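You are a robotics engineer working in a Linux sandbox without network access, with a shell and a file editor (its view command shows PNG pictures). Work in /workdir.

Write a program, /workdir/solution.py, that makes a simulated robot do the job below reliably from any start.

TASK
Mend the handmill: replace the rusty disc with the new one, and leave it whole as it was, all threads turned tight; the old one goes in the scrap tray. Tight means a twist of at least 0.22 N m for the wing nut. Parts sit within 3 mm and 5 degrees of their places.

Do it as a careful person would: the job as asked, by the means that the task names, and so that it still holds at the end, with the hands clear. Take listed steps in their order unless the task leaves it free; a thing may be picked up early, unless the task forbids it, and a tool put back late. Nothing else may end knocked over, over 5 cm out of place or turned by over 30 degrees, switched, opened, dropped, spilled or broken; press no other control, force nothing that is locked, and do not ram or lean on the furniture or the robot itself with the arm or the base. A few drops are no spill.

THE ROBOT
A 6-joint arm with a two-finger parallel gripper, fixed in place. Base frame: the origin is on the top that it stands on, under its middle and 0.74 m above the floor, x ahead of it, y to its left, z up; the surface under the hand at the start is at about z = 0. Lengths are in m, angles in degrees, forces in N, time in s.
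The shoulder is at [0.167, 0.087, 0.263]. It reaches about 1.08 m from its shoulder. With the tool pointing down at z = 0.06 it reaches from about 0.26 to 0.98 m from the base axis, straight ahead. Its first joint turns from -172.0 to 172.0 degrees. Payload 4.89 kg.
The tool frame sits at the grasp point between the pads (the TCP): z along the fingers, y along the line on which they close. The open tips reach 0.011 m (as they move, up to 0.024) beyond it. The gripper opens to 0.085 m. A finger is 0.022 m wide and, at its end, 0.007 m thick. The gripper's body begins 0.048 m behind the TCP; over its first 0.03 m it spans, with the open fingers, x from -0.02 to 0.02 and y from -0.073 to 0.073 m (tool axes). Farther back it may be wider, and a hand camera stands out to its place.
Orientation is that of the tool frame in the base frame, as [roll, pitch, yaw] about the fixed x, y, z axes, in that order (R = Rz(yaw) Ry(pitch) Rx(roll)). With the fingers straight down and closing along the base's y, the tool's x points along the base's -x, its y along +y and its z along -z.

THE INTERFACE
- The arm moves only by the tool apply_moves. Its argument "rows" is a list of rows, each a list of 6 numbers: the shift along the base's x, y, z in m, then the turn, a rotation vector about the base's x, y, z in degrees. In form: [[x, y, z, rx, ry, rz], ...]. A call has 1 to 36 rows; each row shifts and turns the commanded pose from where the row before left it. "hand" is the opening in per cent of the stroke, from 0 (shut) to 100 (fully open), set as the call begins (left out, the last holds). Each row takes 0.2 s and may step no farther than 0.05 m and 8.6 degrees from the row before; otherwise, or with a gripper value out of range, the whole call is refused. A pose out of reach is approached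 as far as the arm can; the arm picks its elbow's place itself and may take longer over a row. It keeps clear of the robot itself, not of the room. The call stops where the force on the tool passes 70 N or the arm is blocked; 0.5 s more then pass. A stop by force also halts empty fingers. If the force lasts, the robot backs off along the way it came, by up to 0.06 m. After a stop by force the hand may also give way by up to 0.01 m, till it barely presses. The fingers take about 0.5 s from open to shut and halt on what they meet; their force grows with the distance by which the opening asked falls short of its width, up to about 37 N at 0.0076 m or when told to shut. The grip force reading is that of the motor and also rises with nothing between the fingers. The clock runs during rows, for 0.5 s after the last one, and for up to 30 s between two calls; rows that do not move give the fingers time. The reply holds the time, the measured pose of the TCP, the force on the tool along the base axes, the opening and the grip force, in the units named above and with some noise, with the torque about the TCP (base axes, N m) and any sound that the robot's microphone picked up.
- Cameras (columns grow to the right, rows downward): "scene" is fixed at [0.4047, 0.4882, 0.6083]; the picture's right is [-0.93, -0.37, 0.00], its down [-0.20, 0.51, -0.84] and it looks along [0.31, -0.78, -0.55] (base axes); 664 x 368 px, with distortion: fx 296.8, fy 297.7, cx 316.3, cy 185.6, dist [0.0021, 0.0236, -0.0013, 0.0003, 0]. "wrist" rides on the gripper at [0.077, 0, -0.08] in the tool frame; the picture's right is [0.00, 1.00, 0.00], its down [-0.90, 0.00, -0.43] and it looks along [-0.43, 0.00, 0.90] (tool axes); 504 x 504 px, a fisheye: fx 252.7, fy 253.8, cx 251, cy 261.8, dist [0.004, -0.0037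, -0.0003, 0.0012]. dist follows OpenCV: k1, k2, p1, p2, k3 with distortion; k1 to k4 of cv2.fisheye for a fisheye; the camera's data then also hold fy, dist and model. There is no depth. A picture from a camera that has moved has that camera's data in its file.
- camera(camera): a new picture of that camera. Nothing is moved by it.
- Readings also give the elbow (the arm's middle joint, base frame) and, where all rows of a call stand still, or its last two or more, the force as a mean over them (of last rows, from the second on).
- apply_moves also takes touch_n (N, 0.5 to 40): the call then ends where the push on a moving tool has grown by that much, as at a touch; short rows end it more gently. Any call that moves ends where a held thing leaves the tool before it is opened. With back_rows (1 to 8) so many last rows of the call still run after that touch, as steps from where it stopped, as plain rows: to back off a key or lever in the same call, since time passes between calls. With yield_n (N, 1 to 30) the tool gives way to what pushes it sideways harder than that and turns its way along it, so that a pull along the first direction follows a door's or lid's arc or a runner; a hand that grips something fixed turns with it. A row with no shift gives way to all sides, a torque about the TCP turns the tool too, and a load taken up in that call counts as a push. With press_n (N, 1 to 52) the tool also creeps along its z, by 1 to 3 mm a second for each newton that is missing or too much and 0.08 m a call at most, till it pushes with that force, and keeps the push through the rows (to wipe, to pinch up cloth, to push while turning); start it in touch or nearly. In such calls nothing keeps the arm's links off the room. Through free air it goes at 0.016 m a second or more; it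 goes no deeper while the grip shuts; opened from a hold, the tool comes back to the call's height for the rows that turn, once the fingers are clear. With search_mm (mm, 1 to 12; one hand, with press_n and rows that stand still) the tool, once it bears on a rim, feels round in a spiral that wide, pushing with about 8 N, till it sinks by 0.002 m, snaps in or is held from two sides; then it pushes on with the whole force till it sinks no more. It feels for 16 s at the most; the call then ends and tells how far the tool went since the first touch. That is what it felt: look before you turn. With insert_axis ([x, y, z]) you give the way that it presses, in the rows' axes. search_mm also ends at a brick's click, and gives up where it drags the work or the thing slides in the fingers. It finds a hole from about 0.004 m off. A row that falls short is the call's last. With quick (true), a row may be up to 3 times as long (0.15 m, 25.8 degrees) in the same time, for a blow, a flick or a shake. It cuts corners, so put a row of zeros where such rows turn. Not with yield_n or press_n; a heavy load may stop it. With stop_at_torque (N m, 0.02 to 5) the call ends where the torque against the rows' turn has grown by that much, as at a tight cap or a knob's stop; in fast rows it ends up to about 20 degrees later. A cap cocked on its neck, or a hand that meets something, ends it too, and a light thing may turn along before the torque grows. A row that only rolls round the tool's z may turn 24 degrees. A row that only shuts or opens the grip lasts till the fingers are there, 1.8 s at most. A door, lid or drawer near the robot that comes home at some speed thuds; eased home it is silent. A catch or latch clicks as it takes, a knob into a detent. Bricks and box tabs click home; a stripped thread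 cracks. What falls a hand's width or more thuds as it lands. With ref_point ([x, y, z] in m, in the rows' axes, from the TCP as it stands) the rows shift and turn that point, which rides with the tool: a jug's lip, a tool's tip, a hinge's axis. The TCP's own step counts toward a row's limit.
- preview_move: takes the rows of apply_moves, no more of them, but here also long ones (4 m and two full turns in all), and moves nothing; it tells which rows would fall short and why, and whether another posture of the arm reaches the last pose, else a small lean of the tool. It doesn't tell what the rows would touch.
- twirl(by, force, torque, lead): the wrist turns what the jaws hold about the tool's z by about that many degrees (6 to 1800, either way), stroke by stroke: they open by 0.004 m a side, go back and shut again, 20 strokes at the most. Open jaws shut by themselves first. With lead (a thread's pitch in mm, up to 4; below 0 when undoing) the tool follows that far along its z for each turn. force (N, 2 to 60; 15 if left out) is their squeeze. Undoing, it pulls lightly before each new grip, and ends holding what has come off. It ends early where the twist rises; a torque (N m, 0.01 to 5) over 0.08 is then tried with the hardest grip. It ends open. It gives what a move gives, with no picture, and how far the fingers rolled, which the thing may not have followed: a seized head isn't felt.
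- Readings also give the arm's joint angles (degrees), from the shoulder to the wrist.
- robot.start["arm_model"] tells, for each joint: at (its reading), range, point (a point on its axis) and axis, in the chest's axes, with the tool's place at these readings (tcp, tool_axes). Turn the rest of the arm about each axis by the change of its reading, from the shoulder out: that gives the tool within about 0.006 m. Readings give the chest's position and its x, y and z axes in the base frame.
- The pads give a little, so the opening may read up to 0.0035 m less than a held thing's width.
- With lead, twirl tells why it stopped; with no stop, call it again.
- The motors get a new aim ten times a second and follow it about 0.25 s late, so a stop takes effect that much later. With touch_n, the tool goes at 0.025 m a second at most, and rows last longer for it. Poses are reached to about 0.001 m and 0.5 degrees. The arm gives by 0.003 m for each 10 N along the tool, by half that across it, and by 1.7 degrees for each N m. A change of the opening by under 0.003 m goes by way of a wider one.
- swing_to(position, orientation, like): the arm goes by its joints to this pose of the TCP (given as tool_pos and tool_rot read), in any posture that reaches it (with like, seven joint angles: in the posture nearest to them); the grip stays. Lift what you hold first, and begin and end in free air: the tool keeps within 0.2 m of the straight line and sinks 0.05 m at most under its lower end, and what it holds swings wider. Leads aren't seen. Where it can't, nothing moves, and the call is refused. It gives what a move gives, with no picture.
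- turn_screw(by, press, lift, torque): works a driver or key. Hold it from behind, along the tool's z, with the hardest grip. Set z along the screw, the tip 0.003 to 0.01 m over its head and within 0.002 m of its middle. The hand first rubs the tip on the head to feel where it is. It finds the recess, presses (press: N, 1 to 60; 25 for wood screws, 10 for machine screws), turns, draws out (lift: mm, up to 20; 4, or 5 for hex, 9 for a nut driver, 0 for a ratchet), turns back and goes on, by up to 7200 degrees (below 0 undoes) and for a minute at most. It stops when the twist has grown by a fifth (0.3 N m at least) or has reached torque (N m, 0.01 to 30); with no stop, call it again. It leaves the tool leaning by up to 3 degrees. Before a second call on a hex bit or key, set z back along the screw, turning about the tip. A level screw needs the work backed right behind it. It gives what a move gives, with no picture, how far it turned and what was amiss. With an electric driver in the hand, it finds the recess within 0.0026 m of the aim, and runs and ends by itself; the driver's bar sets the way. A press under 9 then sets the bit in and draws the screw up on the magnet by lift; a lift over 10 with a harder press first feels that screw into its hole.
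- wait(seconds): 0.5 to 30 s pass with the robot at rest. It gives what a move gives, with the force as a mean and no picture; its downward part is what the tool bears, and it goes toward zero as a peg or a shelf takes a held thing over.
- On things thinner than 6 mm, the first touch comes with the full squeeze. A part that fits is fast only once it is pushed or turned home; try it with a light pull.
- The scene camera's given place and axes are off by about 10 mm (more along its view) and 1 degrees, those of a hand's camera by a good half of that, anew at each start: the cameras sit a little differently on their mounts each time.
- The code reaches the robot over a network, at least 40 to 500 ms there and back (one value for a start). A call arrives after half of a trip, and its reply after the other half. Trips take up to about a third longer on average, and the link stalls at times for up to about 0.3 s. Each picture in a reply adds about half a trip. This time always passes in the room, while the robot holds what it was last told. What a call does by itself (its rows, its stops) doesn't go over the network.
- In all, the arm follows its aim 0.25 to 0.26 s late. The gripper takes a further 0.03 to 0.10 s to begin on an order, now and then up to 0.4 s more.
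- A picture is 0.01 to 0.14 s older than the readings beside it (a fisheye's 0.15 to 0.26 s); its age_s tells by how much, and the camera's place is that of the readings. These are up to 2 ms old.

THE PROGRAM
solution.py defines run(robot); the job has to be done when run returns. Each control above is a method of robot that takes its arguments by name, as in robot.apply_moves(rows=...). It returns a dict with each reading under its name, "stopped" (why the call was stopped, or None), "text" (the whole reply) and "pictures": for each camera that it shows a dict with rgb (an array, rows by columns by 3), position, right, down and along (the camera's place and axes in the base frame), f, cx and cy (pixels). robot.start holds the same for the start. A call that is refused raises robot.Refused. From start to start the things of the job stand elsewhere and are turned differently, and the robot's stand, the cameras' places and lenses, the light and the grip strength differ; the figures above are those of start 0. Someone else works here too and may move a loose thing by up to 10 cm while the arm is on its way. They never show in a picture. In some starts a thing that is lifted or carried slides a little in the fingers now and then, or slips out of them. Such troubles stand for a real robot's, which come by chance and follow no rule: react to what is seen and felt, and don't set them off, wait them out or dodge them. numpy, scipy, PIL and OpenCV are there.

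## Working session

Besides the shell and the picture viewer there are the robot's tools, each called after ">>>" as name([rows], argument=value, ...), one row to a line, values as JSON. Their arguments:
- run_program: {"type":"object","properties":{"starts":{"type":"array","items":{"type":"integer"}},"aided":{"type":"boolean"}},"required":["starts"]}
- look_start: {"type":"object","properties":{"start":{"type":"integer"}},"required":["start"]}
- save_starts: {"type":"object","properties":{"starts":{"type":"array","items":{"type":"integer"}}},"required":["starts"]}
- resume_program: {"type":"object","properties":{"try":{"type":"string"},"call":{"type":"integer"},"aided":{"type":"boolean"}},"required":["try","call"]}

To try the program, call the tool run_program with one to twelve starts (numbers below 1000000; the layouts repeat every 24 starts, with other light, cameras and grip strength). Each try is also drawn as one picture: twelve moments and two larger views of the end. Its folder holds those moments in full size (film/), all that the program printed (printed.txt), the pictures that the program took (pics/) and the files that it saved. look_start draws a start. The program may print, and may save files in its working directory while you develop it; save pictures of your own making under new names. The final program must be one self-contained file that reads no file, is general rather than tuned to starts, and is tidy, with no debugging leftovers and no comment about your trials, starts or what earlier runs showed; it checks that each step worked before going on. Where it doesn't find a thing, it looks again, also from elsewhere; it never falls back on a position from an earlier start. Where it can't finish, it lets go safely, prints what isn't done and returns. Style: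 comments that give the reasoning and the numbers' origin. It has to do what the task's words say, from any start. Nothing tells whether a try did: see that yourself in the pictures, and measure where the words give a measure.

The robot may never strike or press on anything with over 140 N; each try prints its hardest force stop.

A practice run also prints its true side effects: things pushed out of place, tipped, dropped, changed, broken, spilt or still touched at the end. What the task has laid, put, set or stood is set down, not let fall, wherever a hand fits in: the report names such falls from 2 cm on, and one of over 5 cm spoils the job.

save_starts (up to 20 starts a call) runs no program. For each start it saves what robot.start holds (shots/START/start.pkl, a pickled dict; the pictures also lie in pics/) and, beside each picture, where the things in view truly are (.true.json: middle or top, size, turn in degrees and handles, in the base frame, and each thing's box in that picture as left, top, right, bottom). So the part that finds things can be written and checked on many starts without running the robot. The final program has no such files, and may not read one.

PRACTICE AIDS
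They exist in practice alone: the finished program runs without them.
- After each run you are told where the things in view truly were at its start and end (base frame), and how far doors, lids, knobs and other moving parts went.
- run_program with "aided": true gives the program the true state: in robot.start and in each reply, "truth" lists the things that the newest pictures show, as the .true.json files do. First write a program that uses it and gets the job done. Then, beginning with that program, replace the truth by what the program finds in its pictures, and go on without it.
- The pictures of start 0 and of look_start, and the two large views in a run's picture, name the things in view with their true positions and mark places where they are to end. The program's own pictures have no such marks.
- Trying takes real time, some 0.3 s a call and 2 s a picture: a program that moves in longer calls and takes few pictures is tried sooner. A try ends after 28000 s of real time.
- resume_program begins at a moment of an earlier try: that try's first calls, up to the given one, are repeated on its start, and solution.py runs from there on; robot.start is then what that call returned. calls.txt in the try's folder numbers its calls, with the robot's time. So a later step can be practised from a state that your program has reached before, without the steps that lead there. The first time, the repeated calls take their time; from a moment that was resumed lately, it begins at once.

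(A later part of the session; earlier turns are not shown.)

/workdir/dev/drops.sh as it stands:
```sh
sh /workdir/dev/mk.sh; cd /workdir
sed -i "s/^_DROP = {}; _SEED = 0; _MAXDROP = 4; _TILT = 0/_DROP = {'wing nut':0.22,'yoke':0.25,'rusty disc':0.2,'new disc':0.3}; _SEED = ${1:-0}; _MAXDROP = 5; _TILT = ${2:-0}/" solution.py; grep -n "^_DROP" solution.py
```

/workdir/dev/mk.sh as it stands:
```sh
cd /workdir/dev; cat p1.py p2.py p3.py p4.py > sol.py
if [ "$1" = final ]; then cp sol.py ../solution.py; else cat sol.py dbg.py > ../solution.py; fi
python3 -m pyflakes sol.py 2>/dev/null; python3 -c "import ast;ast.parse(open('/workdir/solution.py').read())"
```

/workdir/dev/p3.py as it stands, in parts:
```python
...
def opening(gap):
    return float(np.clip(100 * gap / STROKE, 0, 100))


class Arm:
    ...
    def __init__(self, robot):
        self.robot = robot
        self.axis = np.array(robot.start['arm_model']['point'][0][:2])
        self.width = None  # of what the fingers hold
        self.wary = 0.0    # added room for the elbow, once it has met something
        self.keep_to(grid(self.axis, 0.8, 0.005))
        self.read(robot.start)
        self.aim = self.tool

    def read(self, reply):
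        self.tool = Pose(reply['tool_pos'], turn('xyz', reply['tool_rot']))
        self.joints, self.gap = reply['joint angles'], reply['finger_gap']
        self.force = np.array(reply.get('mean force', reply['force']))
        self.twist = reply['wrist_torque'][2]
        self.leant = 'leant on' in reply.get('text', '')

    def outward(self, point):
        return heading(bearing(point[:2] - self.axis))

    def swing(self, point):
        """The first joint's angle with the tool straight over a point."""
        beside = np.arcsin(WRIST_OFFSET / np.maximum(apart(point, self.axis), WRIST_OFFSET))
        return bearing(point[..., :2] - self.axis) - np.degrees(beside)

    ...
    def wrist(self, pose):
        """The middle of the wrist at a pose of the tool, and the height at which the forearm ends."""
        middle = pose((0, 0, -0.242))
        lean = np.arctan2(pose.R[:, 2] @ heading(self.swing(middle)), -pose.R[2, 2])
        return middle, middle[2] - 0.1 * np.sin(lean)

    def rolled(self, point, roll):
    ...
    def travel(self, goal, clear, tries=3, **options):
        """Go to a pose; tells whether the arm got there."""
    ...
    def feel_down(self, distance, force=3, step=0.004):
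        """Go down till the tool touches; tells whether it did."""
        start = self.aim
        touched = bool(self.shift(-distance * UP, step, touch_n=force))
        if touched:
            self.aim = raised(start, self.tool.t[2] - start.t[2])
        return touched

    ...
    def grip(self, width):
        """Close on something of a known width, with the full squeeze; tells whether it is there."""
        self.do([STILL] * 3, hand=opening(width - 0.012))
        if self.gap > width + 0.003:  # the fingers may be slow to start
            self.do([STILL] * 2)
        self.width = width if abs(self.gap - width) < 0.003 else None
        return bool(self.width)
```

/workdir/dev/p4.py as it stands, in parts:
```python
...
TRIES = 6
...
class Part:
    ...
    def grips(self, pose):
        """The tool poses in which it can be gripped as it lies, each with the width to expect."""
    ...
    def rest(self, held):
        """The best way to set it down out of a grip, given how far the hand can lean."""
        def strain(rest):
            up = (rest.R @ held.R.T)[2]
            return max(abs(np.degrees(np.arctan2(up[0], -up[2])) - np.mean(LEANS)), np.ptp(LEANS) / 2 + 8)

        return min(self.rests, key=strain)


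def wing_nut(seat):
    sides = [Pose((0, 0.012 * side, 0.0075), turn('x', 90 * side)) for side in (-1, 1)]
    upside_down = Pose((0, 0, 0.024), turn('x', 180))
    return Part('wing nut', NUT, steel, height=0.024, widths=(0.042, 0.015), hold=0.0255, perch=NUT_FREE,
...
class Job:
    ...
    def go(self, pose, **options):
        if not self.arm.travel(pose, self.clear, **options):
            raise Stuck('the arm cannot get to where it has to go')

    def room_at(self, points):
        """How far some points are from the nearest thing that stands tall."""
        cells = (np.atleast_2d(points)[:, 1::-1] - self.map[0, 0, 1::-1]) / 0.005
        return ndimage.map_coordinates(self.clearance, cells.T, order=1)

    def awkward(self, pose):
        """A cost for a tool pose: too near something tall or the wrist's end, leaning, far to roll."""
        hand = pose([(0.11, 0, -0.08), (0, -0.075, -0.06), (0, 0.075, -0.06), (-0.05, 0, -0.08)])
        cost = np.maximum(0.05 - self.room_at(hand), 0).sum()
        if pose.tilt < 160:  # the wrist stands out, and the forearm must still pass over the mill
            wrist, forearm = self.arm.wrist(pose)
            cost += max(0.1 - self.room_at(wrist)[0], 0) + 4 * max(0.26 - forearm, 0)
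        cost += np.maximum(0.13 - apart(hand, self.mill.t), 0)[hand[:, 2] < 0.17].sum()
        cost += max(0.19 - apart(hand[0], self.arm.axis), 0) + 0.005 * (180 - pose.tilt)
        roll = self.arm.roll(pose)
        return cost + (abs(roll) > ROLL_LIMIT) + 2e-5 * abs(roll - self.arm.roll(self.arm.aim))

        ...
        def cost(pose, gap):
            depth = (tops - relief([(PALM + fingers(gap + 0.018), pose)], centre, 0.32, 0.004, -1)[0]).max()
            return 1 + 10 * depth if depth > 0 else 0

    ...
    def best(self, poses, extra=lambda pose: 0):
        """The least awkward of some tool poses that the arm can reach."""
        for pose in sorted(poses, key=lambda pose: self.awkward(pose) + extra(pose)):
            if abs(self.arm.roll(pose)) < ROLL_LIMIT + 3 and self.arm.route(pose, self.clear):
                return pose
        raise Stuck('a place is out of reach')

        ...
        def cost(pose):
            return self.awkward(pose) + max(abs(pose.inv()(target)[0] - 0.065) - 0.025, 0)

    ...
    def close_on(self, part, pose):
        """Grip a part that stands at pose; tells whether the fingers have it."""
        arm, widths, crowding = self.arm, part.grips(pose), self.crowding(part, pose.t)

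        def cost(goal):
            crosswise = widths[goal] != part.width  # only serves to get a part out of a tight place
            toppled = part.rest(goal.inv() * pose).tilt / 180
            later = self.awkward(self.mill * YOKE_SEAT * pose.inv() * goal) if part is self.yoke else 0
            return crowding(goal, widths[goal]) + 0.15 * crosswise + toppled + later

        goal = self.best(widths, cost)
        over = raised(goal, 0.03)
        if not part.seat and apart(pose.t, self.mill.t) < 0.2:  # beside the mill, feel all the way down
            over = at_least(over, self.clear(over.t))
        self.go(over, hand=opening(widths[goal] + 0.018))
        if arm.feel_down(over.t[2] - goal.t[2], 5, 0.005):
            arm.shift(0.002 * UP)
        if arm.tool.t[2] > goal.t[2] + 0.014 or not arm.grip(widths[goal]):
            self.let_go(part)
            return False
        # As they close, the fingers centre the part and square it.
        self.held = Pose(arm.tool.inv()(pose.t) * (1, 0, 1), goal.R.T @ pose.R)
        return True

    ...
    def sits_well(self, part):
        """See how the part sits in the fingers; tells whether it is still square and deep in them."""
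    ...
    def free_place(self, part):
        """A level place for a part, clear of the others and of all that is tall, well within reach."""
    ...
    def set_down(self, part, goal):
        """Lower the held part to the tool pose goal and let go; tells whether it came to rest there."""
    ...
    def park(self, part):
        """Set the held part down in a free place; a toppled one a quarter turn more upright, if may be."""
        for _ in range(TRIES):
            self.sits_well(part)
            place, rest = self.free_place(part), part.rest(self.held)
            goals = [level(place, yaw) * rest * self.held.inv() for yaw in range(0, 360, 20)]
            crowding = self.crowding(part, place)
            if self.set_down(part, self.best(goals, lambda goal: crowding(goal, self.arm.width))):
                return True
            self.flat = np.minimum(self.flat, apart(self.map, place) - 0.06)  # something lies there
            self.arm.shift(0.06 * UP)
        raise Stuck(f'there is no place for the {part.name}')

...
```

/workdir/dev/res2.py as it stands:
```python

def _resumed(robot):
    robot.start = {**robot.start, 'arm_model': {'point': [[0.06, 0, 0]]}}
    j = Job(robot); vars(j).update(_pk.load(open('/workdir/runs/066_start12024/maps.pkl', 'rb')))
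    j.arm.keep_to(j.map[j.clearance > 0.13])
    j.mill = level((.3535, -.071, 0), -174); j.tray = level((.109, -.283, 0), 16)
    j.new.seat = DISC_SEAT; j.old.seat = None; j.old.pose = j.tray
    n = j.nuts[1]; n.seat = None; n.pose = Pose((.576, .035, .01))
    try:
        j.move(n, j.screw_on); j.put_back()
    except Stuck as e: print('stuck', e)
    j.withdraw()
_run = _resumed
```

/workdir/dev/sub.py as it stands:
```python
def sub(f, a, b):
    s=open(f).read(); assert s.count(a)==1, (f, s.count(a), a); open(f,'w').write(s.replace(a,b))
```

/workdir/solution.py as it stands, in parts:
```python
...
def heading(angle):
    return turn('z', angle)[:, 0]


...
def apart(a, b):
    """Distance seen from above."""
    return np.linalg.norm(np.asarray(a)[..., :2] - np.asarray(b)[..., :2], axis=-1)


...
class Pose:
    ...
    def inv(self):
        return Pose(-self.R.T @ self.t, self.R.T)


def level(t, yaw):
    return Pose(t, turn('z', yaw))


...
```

```bash
cd /workdir/dev; cp p3.py p3_052.py; cp p4.py p4_052.py; cat sub.py; python3 - <<'E'
from sub import sub
sub('p3.py', '''        """The middle of the wrist at a pose of the tool, and the height at which the forearm ends."""
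        middle = pose((0, 0, -0.242))
        lean = np.arctan2(pose.R[:, 2] @ heading(self.swing(middle)), -pose.R[2, 2])
        return middle, middle[2] - 0.1 * np.sin(lean)
''', '''        """The wrist at a tool pose, as balls of radius 0.045: its middle, the forearm's end, two caps."""
        middle = pose((0, 0, -0.242))
        left = heading(self.swing(middle) + 90)
        back = np.cross(left, pose.R[:, 2])
        back /= np.linalg.norm(back)
        return middle + np.array([(0, 0), (0.1, -0.08), (0.1, -0.16), (0.16, 0)]) @ [back, left]
''')
sub('p3.py', '''        self.wary = 0.0    # added room for the elbow, once it has met something
''', '''        self.wary = 0.0    # added room for the elbow, once it has met something
        self.barred = []   # the tool poses at which the arm has met something
''')
sub('p3.py', '''        self.leant = 'leant on' in reply.get('text', '')
''', '''        self.leant = 'leant on' in reply.get('text', '')
        if self.leant:
            self.barred.append(self.tool)
''')
sub('p4.py', '''        if pose.tilt < 160:  # the wrist stands out, and the forearm must still pass over the mill
            wrist, forearm = self.arm.wrist(pose)
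            cost += max(0.1 - self.room_at(wrist)[0], 0) + 4 * max(0.26 - forearm, 0)
''', '''        if pose.tilt < 160:  # the wrist stands out and comes low, yet must clear mill and parked yoke
            wrist = self.arm.wrist(pose)
            cost += max(0.1 - self.room_at(wrist[0])[0], 0) + 4 * max(0.26 - wrist[1, 2], 0)
            cost += (wrist[:, 2] < np.where(apart(wrist, self.mill.t) < 0.16, 0.21, 0.14)).any()
            cost += any(apart(pose.t, met.t) < 0.06 and pose.R[:, 2] @ met.R[:, 2] > 0.96
                        for met in self.arm.barred)
''')
sub('p4.py', '''            toppled = part.rest(goal.inv() * pose).tilt / 180
            later =''', '''            later =''')
sub('p4.py', '''0.15 * crosswise + toppled + later''', '''0.15 * crosswise + part.askew(goal, pose) + later''')
sub('p4.py', '''        return min(self.rests, key=strain)
''', '''        return min(self.rests, key=strain)

    def askew(self, grip, pose):
        """The half turns that it would still be from upright, if gripped so and set down again."""
        return self.rest(grip.inv() * pose).tilt / 180
''')
sub('p4.py', '''        self.go(over, hand=opening(widths[goal] + 0.018))
        if arm.feel_down(over.t[2] - goal.t[2], 5, 0.005):
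''', '''        if not arm.travel(over, self.clear, hand=opening(widths[goal] + 0.018)):
            return False
        if arm.feel_down(over.t[2] - goal.t[2], 5, 0.005):
''')
sub('p4.py', '''        for _ in range(TRIES):
            self.sits_well(part)
            place, rest = self.free_place(part), part.rest(self.held)
            goals = [level(place, yaw) * rest * self.held.inv() for yaw in range(0, 360, 20)]
            crowding = self.crowding(part, place)
            if self.set_down(part, self.best(goals, lambda goal: crowding(goal, self.arm.width))):
                return True
''', '''        def cost(goal):  # if it stays toppled, it should lie so that the next grip can right it
            pose = goal * self.held
            later = min(self.awkward(grip) + part.askew(grip, pose) for grip in part.grips(pose))
            return crowding(goal, self.arm.width) + later * (pose.tilt > 45)

        for _ in range(TRIES):
            self.sits_well(part)
            place, rest = self.free_place(part), part.rest(self.held)
            goals = [level(place, yaw) * rest * self.held.inv() for yaw in range(0, 360, 20)]
            crowding = self.crowding(part, place)
            if self.set_down(part, self.best(goals, cost)):
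                return True
''')
E
sh mk.sh; cat res2.py >> ../solution.py; ls -d ../runs/*/maps.pkl | wc -l; ls -d ../runs/0[4-6]*/maps.pkl | sed 's/.*runs.//;s/.maps.pkl//' | tr '\n' ' '
```

```text
def sub(f, a, b):
    s=open(f).read(); assert s.count(a)==1, (f, s.count(a), a); open(f,'w').write(s.replace(a,b))
149
040_start1056 040_start1058 040_start1062 040_start1064 040_start1067 040_start1070 041_start1009 041_start1038 041_start1070 041_start134 047_start26 047_start4014 047_start5011 047_start5016 047_start5023 047_start5024 047_start5042 047_start5067 049_start4021 049_start4023 049_start4028 049_start6002 049_start6003 049_start6006 058_start5040 058_start5043 058_start5044 058_start5079 058_start6026 058_start7206 058_start7211 058_start8066 058_start8258 058_start9008 058_start9022 058_start9110 059_start5043 059_start5044 059_start6026 059_start7206 059_start8066 059_start8258 059_start9022 059_start9110 066_start12024 067_start12024 
```

>>> resume_program(try="065_start12024", call=448, aided=true)

```text
start 12024: the program ran to its end; ended at 1074 s after 204 calls; force stops 0; side effects: none; picture: runs/068_start12024/film.png
truly, at the start (base frame, m): handmill body middle [0.326, -0.073, 0.07], turned -172.0 degrees; new disc middle [0.732, 0.078, 0.023], turned 100.0 degrees; mill yoke middle [0.325, -0.064, 0.117], turned -172.0 degrees; wing nut middle [0.388, -0.054, 0.14], turned -172.0 degrees; wing nut middle [0.261, -0.073, 0.14], turned -172.0 degrees; rusty disc middle [0.325, -0.064, 0.099], turned -172.0 degrees; scrap tray top [0.109, -0.283, 0.004], turned -164.0 degrees; mill leaflet middle [0.314, -0.506, 0.133], turned -136.0 degrees
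truly, at the end (base frame, m): handmill body middle [0.328, -0.073, 0.07], turned -171.0 degrees; new disc middle [0.326, -0.063, 0.099], turned 9.0 degrees; mill yoke middle [0.328, -0.063, 0.117], turned -171.0 degrees; wing nut middle [0.263, -0.073, 0.14], turned -7.0 degrees; wing nut middle [0.39, -0.052, 0.14], turned 12.0 degrees; rusty disc middle [0.115, -0.28, 0.017], turned 30.0 degrees; scrap tray top [0.109, -0.283, 0.004], turned -164.0 degrees; mill leaflet middle [0.314, -0.506, 0.133], turned -136.0 degrees; scrap tray middle [0.109, -0.283, 0.014], turned -164.0 degrees
The wing nut has slipped and is fetched again.
A wing nut is turned tight with 0.68 N m.
t 1073.8 calls 204
```

```bash
cd /workdir; grep -c leant runs/068_start12024/log.txt; grep -v "^  #\|^    fit\|make_out" runs/068_start12024/log.txt | cut -c1-220 | head -70; grep -n "park\|close_on" runs/068_start12024/log.txt | grep "#" | cut -c1-200 | head -50
```

```text
0
770s locate_mill: <354.6 -71.8 0.0 y-174.1 t0.0> err [ 1.6 -0.2 -0. ] -0.1
778s locate: wing nut <588.9 32.7 15.2 y80.9 t88.1> err [ 1.1 -0.3 -2.4] yaw 0.9 truetilt 90
785s close_on: wing nut True
786s take: wing nut False
786s sits_well: wing nut True held <-16.8 -0.0 18.9 y90.0 t91.9> share 0.62 held:err [ 1.4  0.4 -1.7] yaw 0.7 truetilt 90
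786s free_place: [ 541. -231.    0.]
786s free_place: [576.  34.  10.]
799s set_down: wing nut True
799s park: wing nut True
804s locate_mill: <354.3 -71.9 0.0 y-174.1 t0.0> err [ 1.2 -0.4  0. ] -0.1
810s locate: wing nut <579.0 39.0 18.7 y175.4 t105.6> err [ 1.   0.5 -1.5] yaw -0.6 truetilt 113
817s close_on: wing nut True
819s take: wing nut False
819s sits_well: wing nut True held <-17.6 -0.0 13.7 y90.0 t74.4> share 0.69 held:err [-0.1 -0.4 -1.6] yaw -0.8 truetilt 113
819s free_place: [721.  74.  10.]
819s free_place: [556.  69.  10.]
822s set_down RAISED Slipped 
822s park RAISED Slipped 
823s lose: wing nut [([0.578, 0.03, 0.017], -4.0, 113)]
829s locate_mill: <354.2 -71.8 0.0 y-174.2 t0.0> err [ 1.2 -0.2  0. ] -0.2
835s locate: wing nut <579.8 41.5 18.3 y175.4 t102.9> err [ 0.8 -0.2 -1.4] yaw -0.6 truetilt 113
842s close_on: wing nut True
844s take: wing nut False
844s sits_well: wing nut True held <-17.7 0.0 14.2 y90.0 t77.1> share 0.75 held:err [-0.2 -0.2 -1.5] yaw -1.6 truetilt 111
844s free_place: [421. 164.   0.]
844s free_place: [576.  34.  10.]
852s set_down: wing nut True
852s park: wing nut True
858s locate_mill: <354.2 -71.7 0.0 y-174.2 t0.0> err [ 1.1 -0.1  0. ] -0.2
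864s locate: wing nut <575.0 48.1 15.1 y-178.6 t87.0> err [ 1.2  0.1 -2.2] yaw -1.6 truetilt 90
871s close_on: wing nut True
873s take: wing nut False
873s sits_well: wing nut True held <-8.3 0.0 27.6 y84.4 t123.0> share 0.14 held:err [-0.5 -0.2 -2.6] yaw -2.7 truetilt 85
873s free_place: [716.  84.  10.]
873s free_place: [ 596. -111.    0.]
886s set_down: wing nut True
886s park: wing nut True
892s locate_mill: <354.1 -71.5 0.0 y-174.1 t0.0> err [1.1 0.  0. ] -0.1
898s locate: wing nut <600.2 -109.1 -0.6 y128.1 t0.0> err [ 1.2 -0.1 -0.6] yaw 0.1 truetilt 0
904s close_on: wing nut True
906s take: wing nut True
912s sits_well: wing nut True held <0.2 -0.0 25.5 y90.0 t180.0> share 0.78 held:err [-0.5  0.6 -0.8] yaw -0.1 truetilt 2
932s start_thread: wing nut True
942s run_down:  False
950s run_down:  False
959s run_down:  False
968s run_down:  False
976s run_down:  False
985s run_down:  False
993s run_down:  False
1002s run_down:  False
1011s run_down:  False
1022s run_down:  False
1032s run_down:  True
1035s screw_on: wing nut True
1035s move: wing nut 
1039s locate_mill: <353.8 -71.9 0.0 y-174.0 t0.0> err [ 0.8 -0.3  0. ] 0.0
1046s close_on: yoke True
1057s locate_mill: <328.1 -63.5 0.0 y-170.5 t0.0> err [1.6 0.1 0. ] 0.5
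1057s slide_mill:  
1062s nut_on: <391.5 -52.5 127.0 y-167.4 t0.0> err [ 1.5 -0.5 -1. ] yaw 0.6 truetilt 0
1070s nut_on: <264.4 -74.5 127.2 y-6.2 t0.0> err [ 1.4 -1.5 -0.8] yaw 0.8 truetilt 0
1070s put_back:  
1074s withdraw:  
11:  #15 781s take.close_on.travel n5 dz-67.4 rz2 hand=70.6 -> [570.6  36.1  64.1] j-1.9 F[-0.2 -0.3  0. ] T[0.01, -0.01, 0.0] g60.4/0 
12:  #16 783s take.close_on.feel_down n6 dz-30.0 rz0 touch=5 -> [572.5  35.7  33.7] j-1.9 F[-0.1  0.3 -0.1] T[0.01, 0.01, -0.03] g60.4/0 
13:  #17 785s take.close_on.grip n3 dz0.0 rz0 hand=35.3 -> [572.4  35.7  34.1] j-1.9 F[-0.5 -0.   0.8] T[0.03, -0.01, 0.0] g41.6/36 
20:  #22 794s park.set_down.travel n30 dz-0.6 rz99  -> [581.1  28.3  64.2] j-101.5 F[-0.8 -0.2 -0.4] T[0.0, 0.03, 0.01] g41.6/36 
21:  #23 796s park.set_down.feel_down n13 dz-50.0 rz0 touch=3 -> [581.2  28.2  37.9] j-101.5 F[0.1 0.9 1.1] T[0.02, -0.07, 0.04] g41.6/37 stopped in row 9: TOUCH
22:  #24 798s park.set_down.let_go.open n1 dz0.0 rz0 hand=68.2 -> [581.2  28.1  37.8] j-101.5 F[-0.1 -0.1  0.1] T[0.01, 0.0, 0.02] g58.3/0 
23:  #25 799s park.set_down.let_go n3 dz45.0 rz0  -> [580.7  28.5  83.1] j-101.3 F[-1.2 -0.1  0.8] T[-0.01, 0.0, 0.0] g58.3/0 
35:  #40 814s take.close_on.travel n6 dz-69.4 rz5 hand=70.6 -> [577.6  22.1  63.1] j-97.7 F[-0.1  0.6  0. ] T[0.01, 0.01, 0.02] g60.5/0 
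36:  #41 816s take.close_on.feel_down n7 dz-30.0 rz0 touch=5 -> [577.1  21.5  32.3] j-97.8 F[ 0.3 -0.4  0.8] T[0.02, -0.02, -0.01] g60.5/0 
37:  #42 817s take.close_on.grip n3 dz0.0 rz0 hand=35.3 -> [577.   21.5  32.4] j-97.8 F[-0.3  0.   0.7] T[-0.01, 0.0, 0.01] g41.8/39 
44:  #47 822s park.set_down.travel n10 dz1.2 rz5  -> [561.6  56.6 125.6] j-92.3 F[-0.6 -0.8  0.6] T[0.02, -0.01, 0.02] g30.6/0 stopped in row 7: the held thing left the tool; the commanded pose is now
58:  #64 838s take.close_on.travel n6 dz-68.9 rz6 hand=70.6 -> [578.5  23.5  62.7] j-97.7 F[0.1 0.7 0. ] T[-0.01, -0.01, -0.02] g60.5/0 
59:  #65 840s take.close_on.feel_down n7 dz-30.0 rz0 touch=5 -> [578.9  23.7  32.2] j-97.7 F[ 0.6 -0.1 -0.5] T[0.0, -0.03, -0.01] g60.5/0 
60:  #66 842s take.close_on.grip n3 dz0.0 rz0 hand=35.3 -> [578.8  23.8  32.5] j-97.7 F[ 0.1 -0.2  0.3] T[-0.01, 0.01, 0.0] g41.9/38 
67:  #71 847s park.set_down.travel n10 dz0.8 rz5  -> [575.5  30.3  62.8] j-96.2 F[ 0.2  0.5 -0.4] T[-0.01, -0.01, -0.01] g41.9/38 
68:  #72 850s park.set_down.feel_down n13 dz-50.0 rz0 touch=3 -> [576.3  31.7  34.3] j-96.0 F[0.3 1.2 0.6] T[0.01, 0.02, -0.02] g41.9/38 stopped in row 10: TOUCH
69:  #73 851s park.set_down.let_go.open n1 dz0.0 rz0 hand=68.2 -> [576.3  31.7  34.2] j-96.0 F[0.3 0.3 0.1] T[-0.03, 0.01, 0.01] g58.1/0 
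70:  #74 852s park.set_down.let_go n3 dz45.0 rz0  -> [575.8  31.8  79. ] j-96.0 F[ 0.6  0.5 -0.1] T[-0.01, -0.01, -0.01] g58.1/0 
82:  #89 868s take.close_on.travel n9 dz-66.2 rz11 hand=70.6 -> [575.6  27.   64.5] j-119.7 F[-0.1 -0.2 -1.1] T[-0.01, 0.02, 0.0] g59.9/0 
83:  #90 870s take.close_on.feel_down n7 dz-30.0 rz0 touch=5 -> [576.1  27.2  34.7] j-119.6 F[ 0.2 -0.6  0.5] T[0.04, 0.0, -0.01] g59.9/0 
84:  #91 871s take.close_on.grip n3 dz0.0 rz0 hand=35.3 -> [576.2  27.1  34.9] j-119.6 F[-0.  -0.1  0.9] T[0.01, -0.02, 0.01] g41.0/37 
91:  #96 881s park.set_down.travel n30 dz-15.0 rz-72  -> [ 613.6 -105.    50.5] j-19.7 F[ 0.5 -0.3  0. ] T[-0.02, 0.01, -0.02] g41.0/37 
92:  #97 884s park.set_down.feel_down n13 dz-50.0 rz0 touch=3 -> [ 614.8 -104.6   22.5] j-19.6 F[ 0.1 -0.3  1.7] T[-0.02, 0.01, 0.0] g41.0/36 stopped in row 9: TOUCH
93:  #98 885s park.set_down.let_go.open n1 dz0.0 rz0 hand=68.2 -> [ 614.8 -104.6   22.5] j-19.4 F[ 0.3 -0.   0.1] T[0.03, -0.01, 0.01] g57.4/0 
94:  #99 886s park.set_down.let_go n3 dz45.0 rz0  -> [ 613.6 -104.4   66.9] j-19.4 F[-0.4  0.8 -0.4] T[-0.02, -0.02, 0.01] g57.4/0 
105:  #114 901s take.close_on.travel n5 dz-76.5 rz4 hand=70.6 -> [ 600.  -109.5   54.8] j-63.7 F[ 0.5 -0.3 -0.4] T[0.01, 0.01, 0.01] g60.8/0 
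106:  #115 903s take.close_on.feel_down n7 dz-30.0 rz0 touch=5 -> [ 600.2 -109.    24.7] j-63.7 F[0.8 1.2 0.8] T[0.01, 0.01, 0.03] g60.8/0 
107:  #116 904s take.close_on.grip n3 dz0.0 rz0 hand=35.3 -> [ 600.3 -109.    24.9] j-63.7 F[0.2 0.1 0.3] T[0.01, 0.01, 0.0] g41.6/38 
179:  #177 1042s put_back.slide_mill.close_on.travel n8 dz-27.0 rz-44 hand=30.6 -> [353.6 -72.2 192.8] j43.8 F[-0.6 -0.1  0.2] T[-0.01, -0.02, 0.0] g26.0/0 
180:  #178 1044s put_back.slide_mill.close_on.feel_down n7 dz-30.0 rz0 touch=5 -> [353.6 -71.8 162.8] j43.7 F[-0.2 -1.  -0.1] T[0.03, 0.0, -0.02] g26.0/0 
181:  #179 1046s put_back.slide_mill.close_on.grip n3 dz0.0 rz0 hand=0 -> [353.7 -71.8 162.9] j43.7 F[-0.1 -0.2  0.6] T[-0.04, -0.03, 0.03] g7.3/38 
```

View /workdir/runs/068_start12024/film.png

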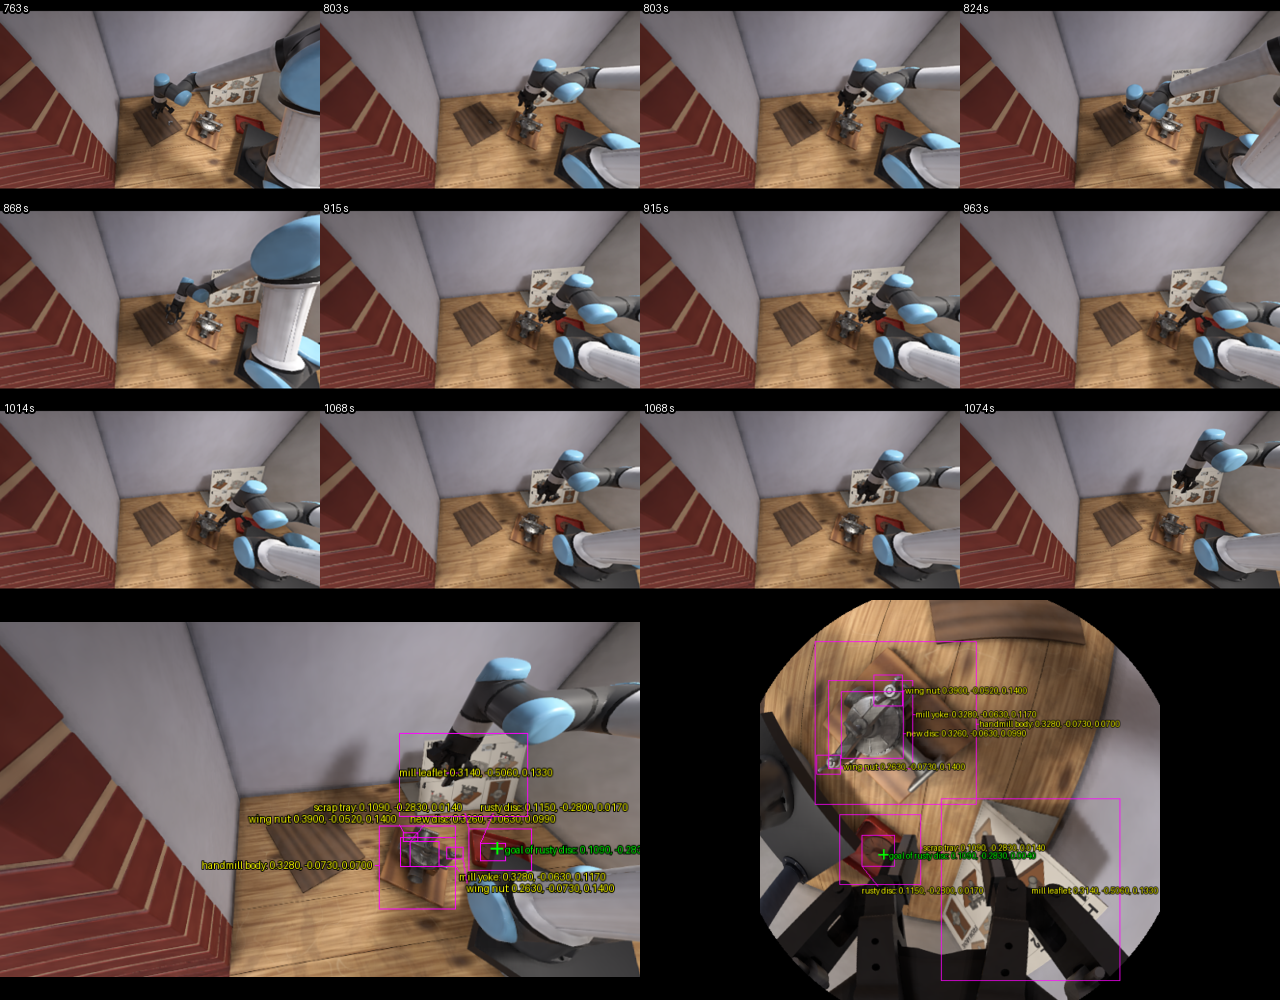

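```bash
cd /workdir/dev; sh drops.sh 7 15
```

```text
1498:_DROP = {'wing nut':0.22,'yoke':0.25,'rusty disc':0.2,'new disc':0.3}; _SEED = 7; _MAXDROP = 5; _TILT = 15
```

>>> run_program(starts=[13008,13009,13010,13011,13012,13013,13014,13015,13016,13017,13018,13019], aided=true)

```text
start 13008: the program ran to its end; ended at 550 s after 391 calls; force stops 0; side effects: cm worn was dropped, not set down; picture: runs/069_start13008/film.png
truly, at the start (base frame, m): handmill body middle [0.326, -0.073, 0.07], turned -172.0 degrees; new disc middle [0.732, 0.078, 0.023], turned 100.0 degrees; mill yoke middle [0.325, -0.064, 0.117], turned -172.0 degrees; wing nut middle [0.388, -0.054, 0.14], turned -172.0 degrees; wing nut middle [0.261, -0.073, 0.14], turned -172.0 degrees; rusty disc middle [0.325, -0.064, 0.099], turned -172.0 degrees; scrap tray top [0.109, -0.283, 0.004], turned -164.0 degrees
truly, at the end (base frame, m): handmill body middle [0.354, -0.081, 0.07], turned -173.0 degrees; new disc middle [0.732, 0.078, 0.023], turned 100.0 degrees; mill yoke middle [0.536, -0.236, 0.039], turned 180.0 degrees; wing nut middle [0.567, 0.053, 0.022], turned -111.0 degrees; wing nut middle [0.603, 0.143, 0.022], turned -94.0 degrees; rusty disc middle [0.476, -0.115, 0.014], turned 15.0 degrees; scrap tray top [0.109, -0.283, 0.004], turned -164.0 degrees; mill parts board middle [0.669, 0.076, 0.005], turned -113.0 degrees
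The rusty disc has slipped and is fetched again.
Stopped, as the rusty disc would not go where it should. Not done: scrap the rusty disc, fit the new disc, turn it square, put the yoke back, screw a wing nut tight, screw a wing nut tight, leave the mill whole in its place.
t 550.4 calls 391

start 13009: the program ran to its end; ended at 1108 s after 704 calls; force stops 0; side effects: none; picture: runs/069_start13009/film.png
truly, at the start (base frame, m): handmill body middle [0.446, -0.07, 0.07], turned -76.0 degrees; new disc middle [0.297, 0.171, 0.023], turned 9.0 degrees; mill yoke middle [0.436, -0.072, 0.117], turned -76.0 degrees; wing nut middle [0.421, -0.01, 0.14], turned -76.0 degrees; wing nut middle [0.451, -0.134, 0.14], turned -76.0 degrees; rusty disc middle [0.436, -0.072, 0.099], turned -76.0 degrees; scrap tray top [0.624, -0.293, 0.004], turned -63.0 degrees; scrap tray middle [0.624, -0.293, 0.014], turned -63.0 degrees
truly, at the end (base frame, m): handmill body middle [0.445, -0.07, 0.07], turned -76.0 degrees; new disc middle [0.436, -0.072, 0.099], turned 14.0 degrees; mill yoke middle [0.435, -0.072, 0.117], turned -76.0 degrees; wing nut middle [0.42, -0.01, 0.14], turned 15.0 degrees; wing nut middle [0.45, -0.134, 0.14], turned 3.0 degrees; rusty disc middle [0.625, -0.293, 0.017], turned -60.0 degrees; scrap tray top [0.624, -0.293, 0.004], turned -63.0 degrees; scrap tray middle [0.624, -0.293, 0.014], turned -63.0 degrees; mill leaflet middle [0.794, -0.006, 0.133], turned -45.0 degrees
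The new disc has slipped and is fetched again.
The new disc has slipped and is fetched again.
The yoke has slipped and is fetched again.
The wing nut has slipped and is fetched again.
The wing nut has slipped and is fetched again.
A wing nut is turned tight with 0.68 N m.
A wing nut is turned tight with 0.52 N m.
The mill is mended.
t 1107.5 calls 704

start 13010: the program ran to its end; ended at 498 s after 392 calls; force stops 0; side effects: none; picture: runs/069_start13010/film.png
truly, at the start (base frame, m): handmill body middle [0.164, 0.495, 0.07], turned 45.0 degrees; new disc middle [0.041, 0.358, 0.013], turned 9.0 degrees; mill yoke middle [0.171, 0.488, 0.117], turned 45.0 degrees; wing nut middle [0.126, 0.443, 0.14], turned 45.0 degrees; wing nut middle [0.217, 0.533, 0.14], turned 45.0 degrees; rusty disc middle [0.171, 0.488, 0.099], turned 45.0 degrees; scrap tray top [0.333, 0.689, 0.004], turned 18.0 degrees; scrap tray middle [0.333, 0.689, 0.014], turned 18.0 degrees
truly, at the end (base frame, m): handmill body middle [0.164, 0.494, 0.07], turned 45.0 degrees; new disc middle [0.041, 0.358, 0.013], turned 9.0 degrees; mill yoke middle [0.171, 0.487, 0.117], turned 45.0 degrees; wing nut middle [0.419, 0.618, 0.007], turned -172.0 degrees; wing nut middle [0.216, 0.532, 0.14], turned 45.0 degrees; rusty disc middle [0.171, 0.487, 0.099], turned 45.0 degrees; scrap tray top [0.333, 0.689, 0.004], turned 18.0 degrees; scrap tray middle [0.333, 0.689, 0.014], turned 18.0 degrees
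The wing nut has slipped and is fetched again.
The wing nut has slipped and is fetched again.
Stopped, as the wing nut would not go where it should. Not done: take a wing nut off, take a wing nut off, take the yoke off, scrap the rusty disc, fit the new disc, turn it square, put the yoke back, screw a wing nut tight, screw a wing nut tight, leave the mill whole in its place.
t 498.0 calls 392

start 13011: the program ran to its end; ended at 776 s after 501 calls; force stops 0; side effects: none; picture: runs/069_start13011/film.png
truly, at the start (base frame, m): handmill body middle [0.275, -0.312, 0.07], turned -92.0 degrees; new disc middle [0.403, -0.05, 0.023], turned -170.0 degrees; mill yoke middle [0.265, -0.312, 0.117], turned -92.0 degrees; wing nut middle [0.268, -0.248, 0.14], turned -92.0 degrees; wing nut middle [0.262, -0.376, 0.14], turned -92.0 degrees; rusty disc middle [0.265, -0.312, 0.099], turned -92.0 degrees; scrap tray top [0.219, -0.594, 0.004], turned -61.0 degrees; scrap tray middle [0.219, -0.594, 0.014], turned -61.0 degrees; mill leaflet middle [0.568, -0.525, 0.133], turned -94.0 degrees
truly, at the end (base frame, m): handmill body middle [0.275, -0.312, 0.07], turned -92.0 degrees; new disc middle [0.265, -0.311, 0.099], turned 177.0 degrees; mill yoke middle [0.579, -0.116, 0.013], turned -44.0 degrees; wing nut middle [0.524, 0.001, 0.012], turned 61.0 degrees; wing nut middle [0.48, 0.091, 0.012], turned 62.0 degrees; rusty disc middle [0.218, -0.596, 0.017], turned -90.0 degrees; scrap tray top [0.219, -0.594, 0.004], turned -61.0 degrees; mill parts board middle [0.294, -0.02, 0.005], turned -83.0 degrees
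The yoke has slipped and is fetched again.
The rusty disc has slipped and is fetched again.
The rusty disc has slipped and is fetched again.
The yoke has slipped and is fetched again.
Stopped, as the yoke would not go where it should. Not done: put the yoke back, screw a wing nut tight, screw a wing nut tight, leave the mill whole in its place.
t 776.0 calls 501

start 13012: the program ran to its end; ended at 813 s after 520 calls; force stops 0; side effects: none; picture: runs/069_start13012/film.png
truly, at the start (base frame, m): handmill body middle [0.406, 0.01, 0.07], turned -43.0 degrees; new disc middle [0.322, 0.319, 0.023], turned 118.0 degrees; mill yoke middle [0.399, 0.003, 0.117], turned -43.0 degrees; wing nut middle [0.352, 0.046, 0.14], turned -43.0 degrees; wing nut middle [0.445, -0.041, 0.14], turned -43.0 degrees; rusty disc middle [0.399, 0.003, 0.099], turned -43.0 degrees; scrap tray top [0.571, -0.211, 0.004], turned -17.0 degrees; mill leaflet middle [0.823, -0.091, 0.133], turned -43.0 degrees
truly, at the end (base frame, m): handmill body middle [0.405, 0.01, 0.07], turned -43.0 degrees; new disc middle [0.322, 0.319, 0.023], turned 118.0 degrees; mill yoke middle [0.398, 0.003, 0.117], turned -43.0 degrees; wing nut middle [0.445, -0.041, 0.14], turned -43.0 degrees; rusty disc middle [0.398, 0.003, 0.099], turned -43.0 degrees; scrap tray top [0.571, -0.211, 0.004], turned -17.0 degrees; scrap tray middle [0.571, -0.211, 0.014], turned -17.0 degrees
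The wing nut has slipped and is fetched again.
Stopped, as the wing nut cannot be found. Not done: take a wing nut off, take a wing nut off, take the yoke off, scrap the rusty disc, fit the new disc, turn it square, put the yoke back, screw a wing nut tight, screw a wing nut tight, leave the mill whole in its place.
t 812.9 calls 520

start 13013: the program ran to its end; ended at 919 s after 544 calls; force stops 0; side effects: none; picture: runs/069_start13013/film.png
truly, at the start (base frame, m): handmill body middle [0.342, 0.011, 0.07], turned -165.0 degrees; new disc middle [0.558, 0.185, 0.022], turned -28.0 degrees; mill yoke middle [0.339, 0.02, 0.117], turned -165.0 degrees; wing nut middle [0.401, 0.037, 0.14], turned -165.0 degrees; wing nut middle [0.277, 0.004, 0.14], turned -165.0 degrees; rusty disc middle [0.339, 0.02, 0.099], turned -165.0 degrees; scrap tray top [0.214, -0.245, 0.004], turned -144.0 degrees; mill parts board middle [0.608, 0.32, 0.005], turned -125.0 degrees
truly, at the end (base frame, m): handmill body middle [0.341, 0.011, 0.07], turned -163.0 degrees; new disc middle [0.339, 0.021, 0.099], turned -73.0 degrees; mill yoke middle [0.339, 0.021, 0.117], turned -163.0 degrees; wing nut middle [0.4, 0.04, 0.14], turned 30.0 degrees; wing nut middle [0.277, 0.002, 0.14], turned 13.0 degrees; rusty disc middle [0.22, -0.241, 0.017], turned 152.0 degrees; scrap tray top [0.214, -0.245, 0.004], turned -144.0 degrees; mill leaflet middle [0.408, -0.38, 0.133], turned -133.0 degrees; scrap tray middle [0.214, -0.245, 0.014], turned -144.0 degrees
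The yoke has slipped and is fetched again.
A wing nut is turned tight with 0.53 N m.
A wing nut is turned tight with 0.70 N m.
The mill is mended.
t 918.7 calls 544

start 13014: the program ran to its end; ended at 516 s after 279 calls; force stops 0; side effects: none; picture: runs/069_start13014/film.png
truly, at the start (base frame, m): handmill body middle [0.307, 0.162, 0.07], turned -127.0 degrees; new disc middle [0.37, 0.434, 0.023], turned 79.0 degrees; mill yoke middle [0.299, 0.168, 0.117], turned -127.0 degrees; wing nut middle [0.337, 0.219, 0.14], turned -127.0 degrees; wing nut middle [0.261, 0.117, 0.14], turned -127.0 degrees; rusty disc middle [0.299, 0.168, 0.099], turned -127.0 degrees; scrap tray top [0.283, -0.161, 0.004], turned -99.0 degrees; mill leaflet middle [0.578, -0.105, 0.133], turned -91.0 degrees
truly, at the end (base frame, m): handmill body middle [0.318, 0.17, 0.07], turned -129.0 degrees; new disc middle [0.37, 0.434, 0.023], turned 79.0 degrees; mill yoke middle [0.31, 0.176, 0.117], turned -129.0 degrees; wing nut middle [0.336, 0.563, 0.022], turned -60.0 degrees; wing nut middle [0.27, 0.025, 0.012], turned -121.0 degrees; rusty disc middle [0.31, 0.176, 0.099], turned -129.0 degrees; scrap tray top [0.283, -0.161, 0.004], turned -99.0 degrees; mill leaflet middle [0.578, -0.105, 0.133], turned -91.0 degrees
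The wing nut has slipped and is fetched again.
Stopped, as a place is out of reach. Not done: take a wing nut off, take the yoke off, scrap the rusty disc, fit the new disc, turn it square, put the yoke back, screw a wing nut tight, screw a wing nut tight, leave the mill whole in its place.
t 515.5 calls 279

start 13015: the program ran to its end; ended at 668 s after 550 calls; force stops 0; side effects: none; picture: runs/069_start13015/film.png
truly, at the start (base frame, m): handmill body middle [0.49, -0.143, 0.07], turned -39.0 degrees; new disc middle [0.429, 0.105, 0.021], turned 102.0 degrees; mill yoke middle [0.484, -0.151, 0.117], turned -39.0 degrees; wing nut middle [0.434, -0.111, 0.14], turned -39.0 degrees; wing nut middle [0.534, -0.191, 0.14], turned -39.0 degrees; rusty disc middle [0.484, -0.151, 0.099], turned -39.0 degrees; scrap tray top [0.714, -0.36, 0.004], turned -65.0 degrees; scrap tray middle [0.714, -0.36, 0.014], turned -65.0 degrees
truly, at the end (base frame, m): handmill body middle [0.49, -0.143, 0.07], turned -39.0 degrees; new disc middle [0.429, 0.105, 0.021], turned 102.0 degrees; mill yoke middle [0.484, -0.151, 0.117], turned -39.0 degrees; wing nut middle [0.377, -0.171, 0.027], turned -75.0 degrees; wing nut middle [0.414, 0.235, 0.022], turned 81.0 degrees; rusty disc middle [0.484, -0.15, 0.099], turned -39.0 degrees; scrap tray top [0.714, -0.36, 0.004], turned -65.0 degrees; mill leaflet middle [0.851, -0.107, 0.133], turned -37.0 degrees; mill parts board middle [0.33, 0.229, 0.005], turned -25.0 degrees
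The wing nut has slipped and is fetched again.
Stopped, as the wing nut would not go where it should. Not done: take a wing nut off, take the yoke off, scrap the rusty disc, fit the new disc, turn it square, put the yoke back, screw a wing nut tight, screw a wing nut tight, leave the mill whole in its place.
t 668.4 calls 550

start 13016: the program ran to its end; ended at 542 s after 355 calls; force stops 1, the hardest at 70 N; side effects: none; picture: runs/069_start13016/film.png
truly, at the start (base frame, m): handmill body middle [0.36, -0.213, 0.07], turned 142.0 degrees; new disc middle [0.772, -0.344, 0.023], turned -100.0 degrees; mill yoke middle [0.366, -0.205, 0.117], turned 142.0 degrees; wing nut middle [0.416, -0.244, 0.14], turned 142.0 degrees; wing nut middle [0.315, -0.165, 0.14], turned 142.0 degrees; rusty disc middle [0.366, -0.205, 0.099], turned 142.0 degrees; scrap tray top [0.072, -0.278, 0.004], turned -170.0 degrees; mill parts board middle [0.742, -0.259, 0.005], turned -154.0 degrees
truly, at the end (base frame, m): handmill body middle [0.364, -0.214, 0.07], turned 142.0 degrees; new disc middle [0.772, -0.344, 0.023], turned -100.0 degrees; mill yoke middle [0.37, -0.207, 0.117], turned 142.0 degrees; wing nut middle [0.635, -0.215, 0.022], turned -140.0 degrees; wing nut middle [0.197, -0.25, 0.012], turned -34.0 degrees; rusty disc middle [0.37, -0.207, 0.099], turned 142.0 degrees; scrap tray top [0.072, -0.278, 0.004], turned -170.0 degrees; scrap tray middle [0.072, -0.278, 0.014], turned -170.0 degrees; mill leaflet middle [0.06, -0.55, 0.133], turned 174.0 degrees
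The wing nut has slipped and is fetched again.
Stopped, as the wing nut would not go where it should. Not done: take a wing nut off, take the yoke off, scrap the rusty disc, fit the new disc, turn it square, put the yoke back, screw a wing nut tight, screw a wing nut tight, leave the mill whole in its place.
t 542.3 calls 355

start 13017: the program ran to its end; ended at 595 s after 418 calls; force stops 0; side effects: none; picture: runs/069_start13017/film.png
truly, at the start (base frame, m): handmill body middle [0.445, -0.071, 0.07], turned -10.0 degrees; new disc middle [0.283, 0.257, 0.023], turned 15.0 degrees; mill yoke middle [0.443, -0.081, 0.117], turned -10.0 degrees; wing nut middle [0.38, -0.069, 0.14], turned -10.0 degrees; wing nut middle [0.506, -0.092, 0.14], turned -10.0 degrees; rusty disc middle [0.443, -0.081, 0.099], turned -10.0 degrees; scrap tray top [0.643, -0.26, 0.004], turned -44.0 degrees; scrap tray middle [0.643, -0.26, 0.014], turned -44.0 degrees
truly, at the end (base frame, m): handmill body middle [0.444, -0.071, 0.07], turned -10.0 degrees; new disc middle [0.502, -0.028, 0.064], turned -53.0 degrees; mill yoke middle [0.416, -0.323, 0.039], turned -40.0 degrees; wing nut middle [0.422, 0.167, 0.012], turned 80.0 degrees; wing nut middle [0.561, 0.142, 0.008], turned -168.0 degrees; rusty disc middle [0.643, -0.259, 0.017], turned 0.0 degrees; scrap tray top [0.643, -0.26, 0.004], turned -44.0 degrees; mill leaflet middle [0.853, -0.066, 0.133], turned -41.0 degrees; scrap tray middle [0.643, -0.26, 0.014], turned -44.0 degrees
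The wing nut has slipped and is fetched again.
The new disc has slipped and is fetched again.
Stopped, as the new disc cannot be found. Not done: fit the new disc, turn it square, put the yoke back, screw a wing nut tight, screw a wing nut tight, leave the mill whole in its place.
t 595.2 calls 418

start 13018: the program ran to its end; ended at 838 s after 518 calls; force stops 0; side effects: none; picture: runs/069_start13018/film.png
truly, at the start (base frame, m): handmill body middle [0.371, -0.293, 0.07], turned -158.0 degrees; new disc middle [0.67, -0.317, 0.023], turned 24.0 degrees; mill yoke middle [0.368, -0.283, 0.117], turned -158.0 degrees; wing nut middle [0.427, -0.26, 0.14], turned -158.0 degrees; wing nut middle [0.308, -0.307, 0.14], turned -158.0 degrees; rusty disc middle [0.368, -0.283, 0.099], turned -158.0 degrees; scrap tray top [0.117, -0.284, 0.004], turned -165.0 degrees; mill leaflet middle [0.089, -0.579, 0.133], turned 180.0 degrees; scrap tray middle [0.117, -0.284, 0.014], turned -165.0 degrees
truly, at the end (base frame, m): handmill body middle [0.371, -0.291, 0.07], turned -158.0 degrees; new disc middle [0.368, -0.282, 0.099], turned 22.0 degrees; mill yoke middle [0.368, -0.282, 0.117], turned -158.0 degrees; wing nut middle [0.427, -0.258, 0.14], turned -12.0 degrees; wing nut middle [0.308, -0.305, 0.14], turned 150.0 degrees; rusty disc middle [0.116, -0.283, 0.017], turned 150.0 degrees; scrap tray top [0.117, -0.284, 0.004], turned -165.0 degrees; scrap tray middle [0.117, -0.284, 0.014], turned -165.0 degrees; mill leaflet middle [0.089, -0.579, 0.133], turned 180.0 degrees
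The wing nut has slipped and is fetched again.
The wing nut has slipped and is fetched again.
The yoke has slipped and is fetched again.
A wing nut is turned tight with 0.65 N m.
A wing nut is turned tight with 0.67 N m.
The mill is mended.
t 838.4 calls 518

start 13019: the program ran to its end; ended at 1091 s after 654 calls; force stops 0; side effects: none; picture: runs/069_start13019/film.png
truly, at the start (base frame, m): handmill body middle [0.409, 0.21, 0.07], turned 27.0 degrees; new disc middle [0.071, 0.412, 0.023], turned -52.0 degrees; mill yoke middle [0.413, 0.201, 0.117], turned 27.0 degrees; wing nut middle [0.356, 0.173, 0.14], turned 27.0 degrees; wing nut middle [0.47, 0.23, 0.14], turned 27.0 degrees; rusty disc middle [0.413, 0.201, 0.099], turned 27.0 degrees; scrap tray top [0.672, 0.231, 0.004], turned 17.0 degrees
truly, at the end (base frame, m): handmill body middle [0.408, 0.21, 0.07], turned 27.0 degrees; new disc middle [0.071, 0.412, 0.023], turned -52.0 degrees; mill yoke middle [0.413, 0.201, 0.117], turned 27.0 degrees; wing nut middle [0.337, 0.033, 0.008], turned -129.0 degrees; wing nut middle [0.591, 0.031, 0.012], turned 100.0 degrees; rusty disc middle [0.413, 0.201, 0.099], turned 27.0 degrees; scrap tray top [0.672, 0.231, 0.004], turned 17.0 degrees; mill parts board middle [0.083, 0.36, 0.005], turned -9.0 degrees; mill leaflet middle [0.708, 0.516, 0.133], turned -10.0 degrees; scrap tray middle [0.672, 0.231, 0.014], turned 17.0 degrees
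The wing nut has slipped and is fetched again.
The wing nut has slipped and is fetched again.
Stopped, as the wing nut would not go where it should. Not done: take a wing nut off, take the yoke off, scrap the rusty disc, fit the new disc, turn it square, put the yoke back, screw a wing nut tight, screw a wing nut tight, leave the mill whole in its place.
t 1090.9 calls 654
```

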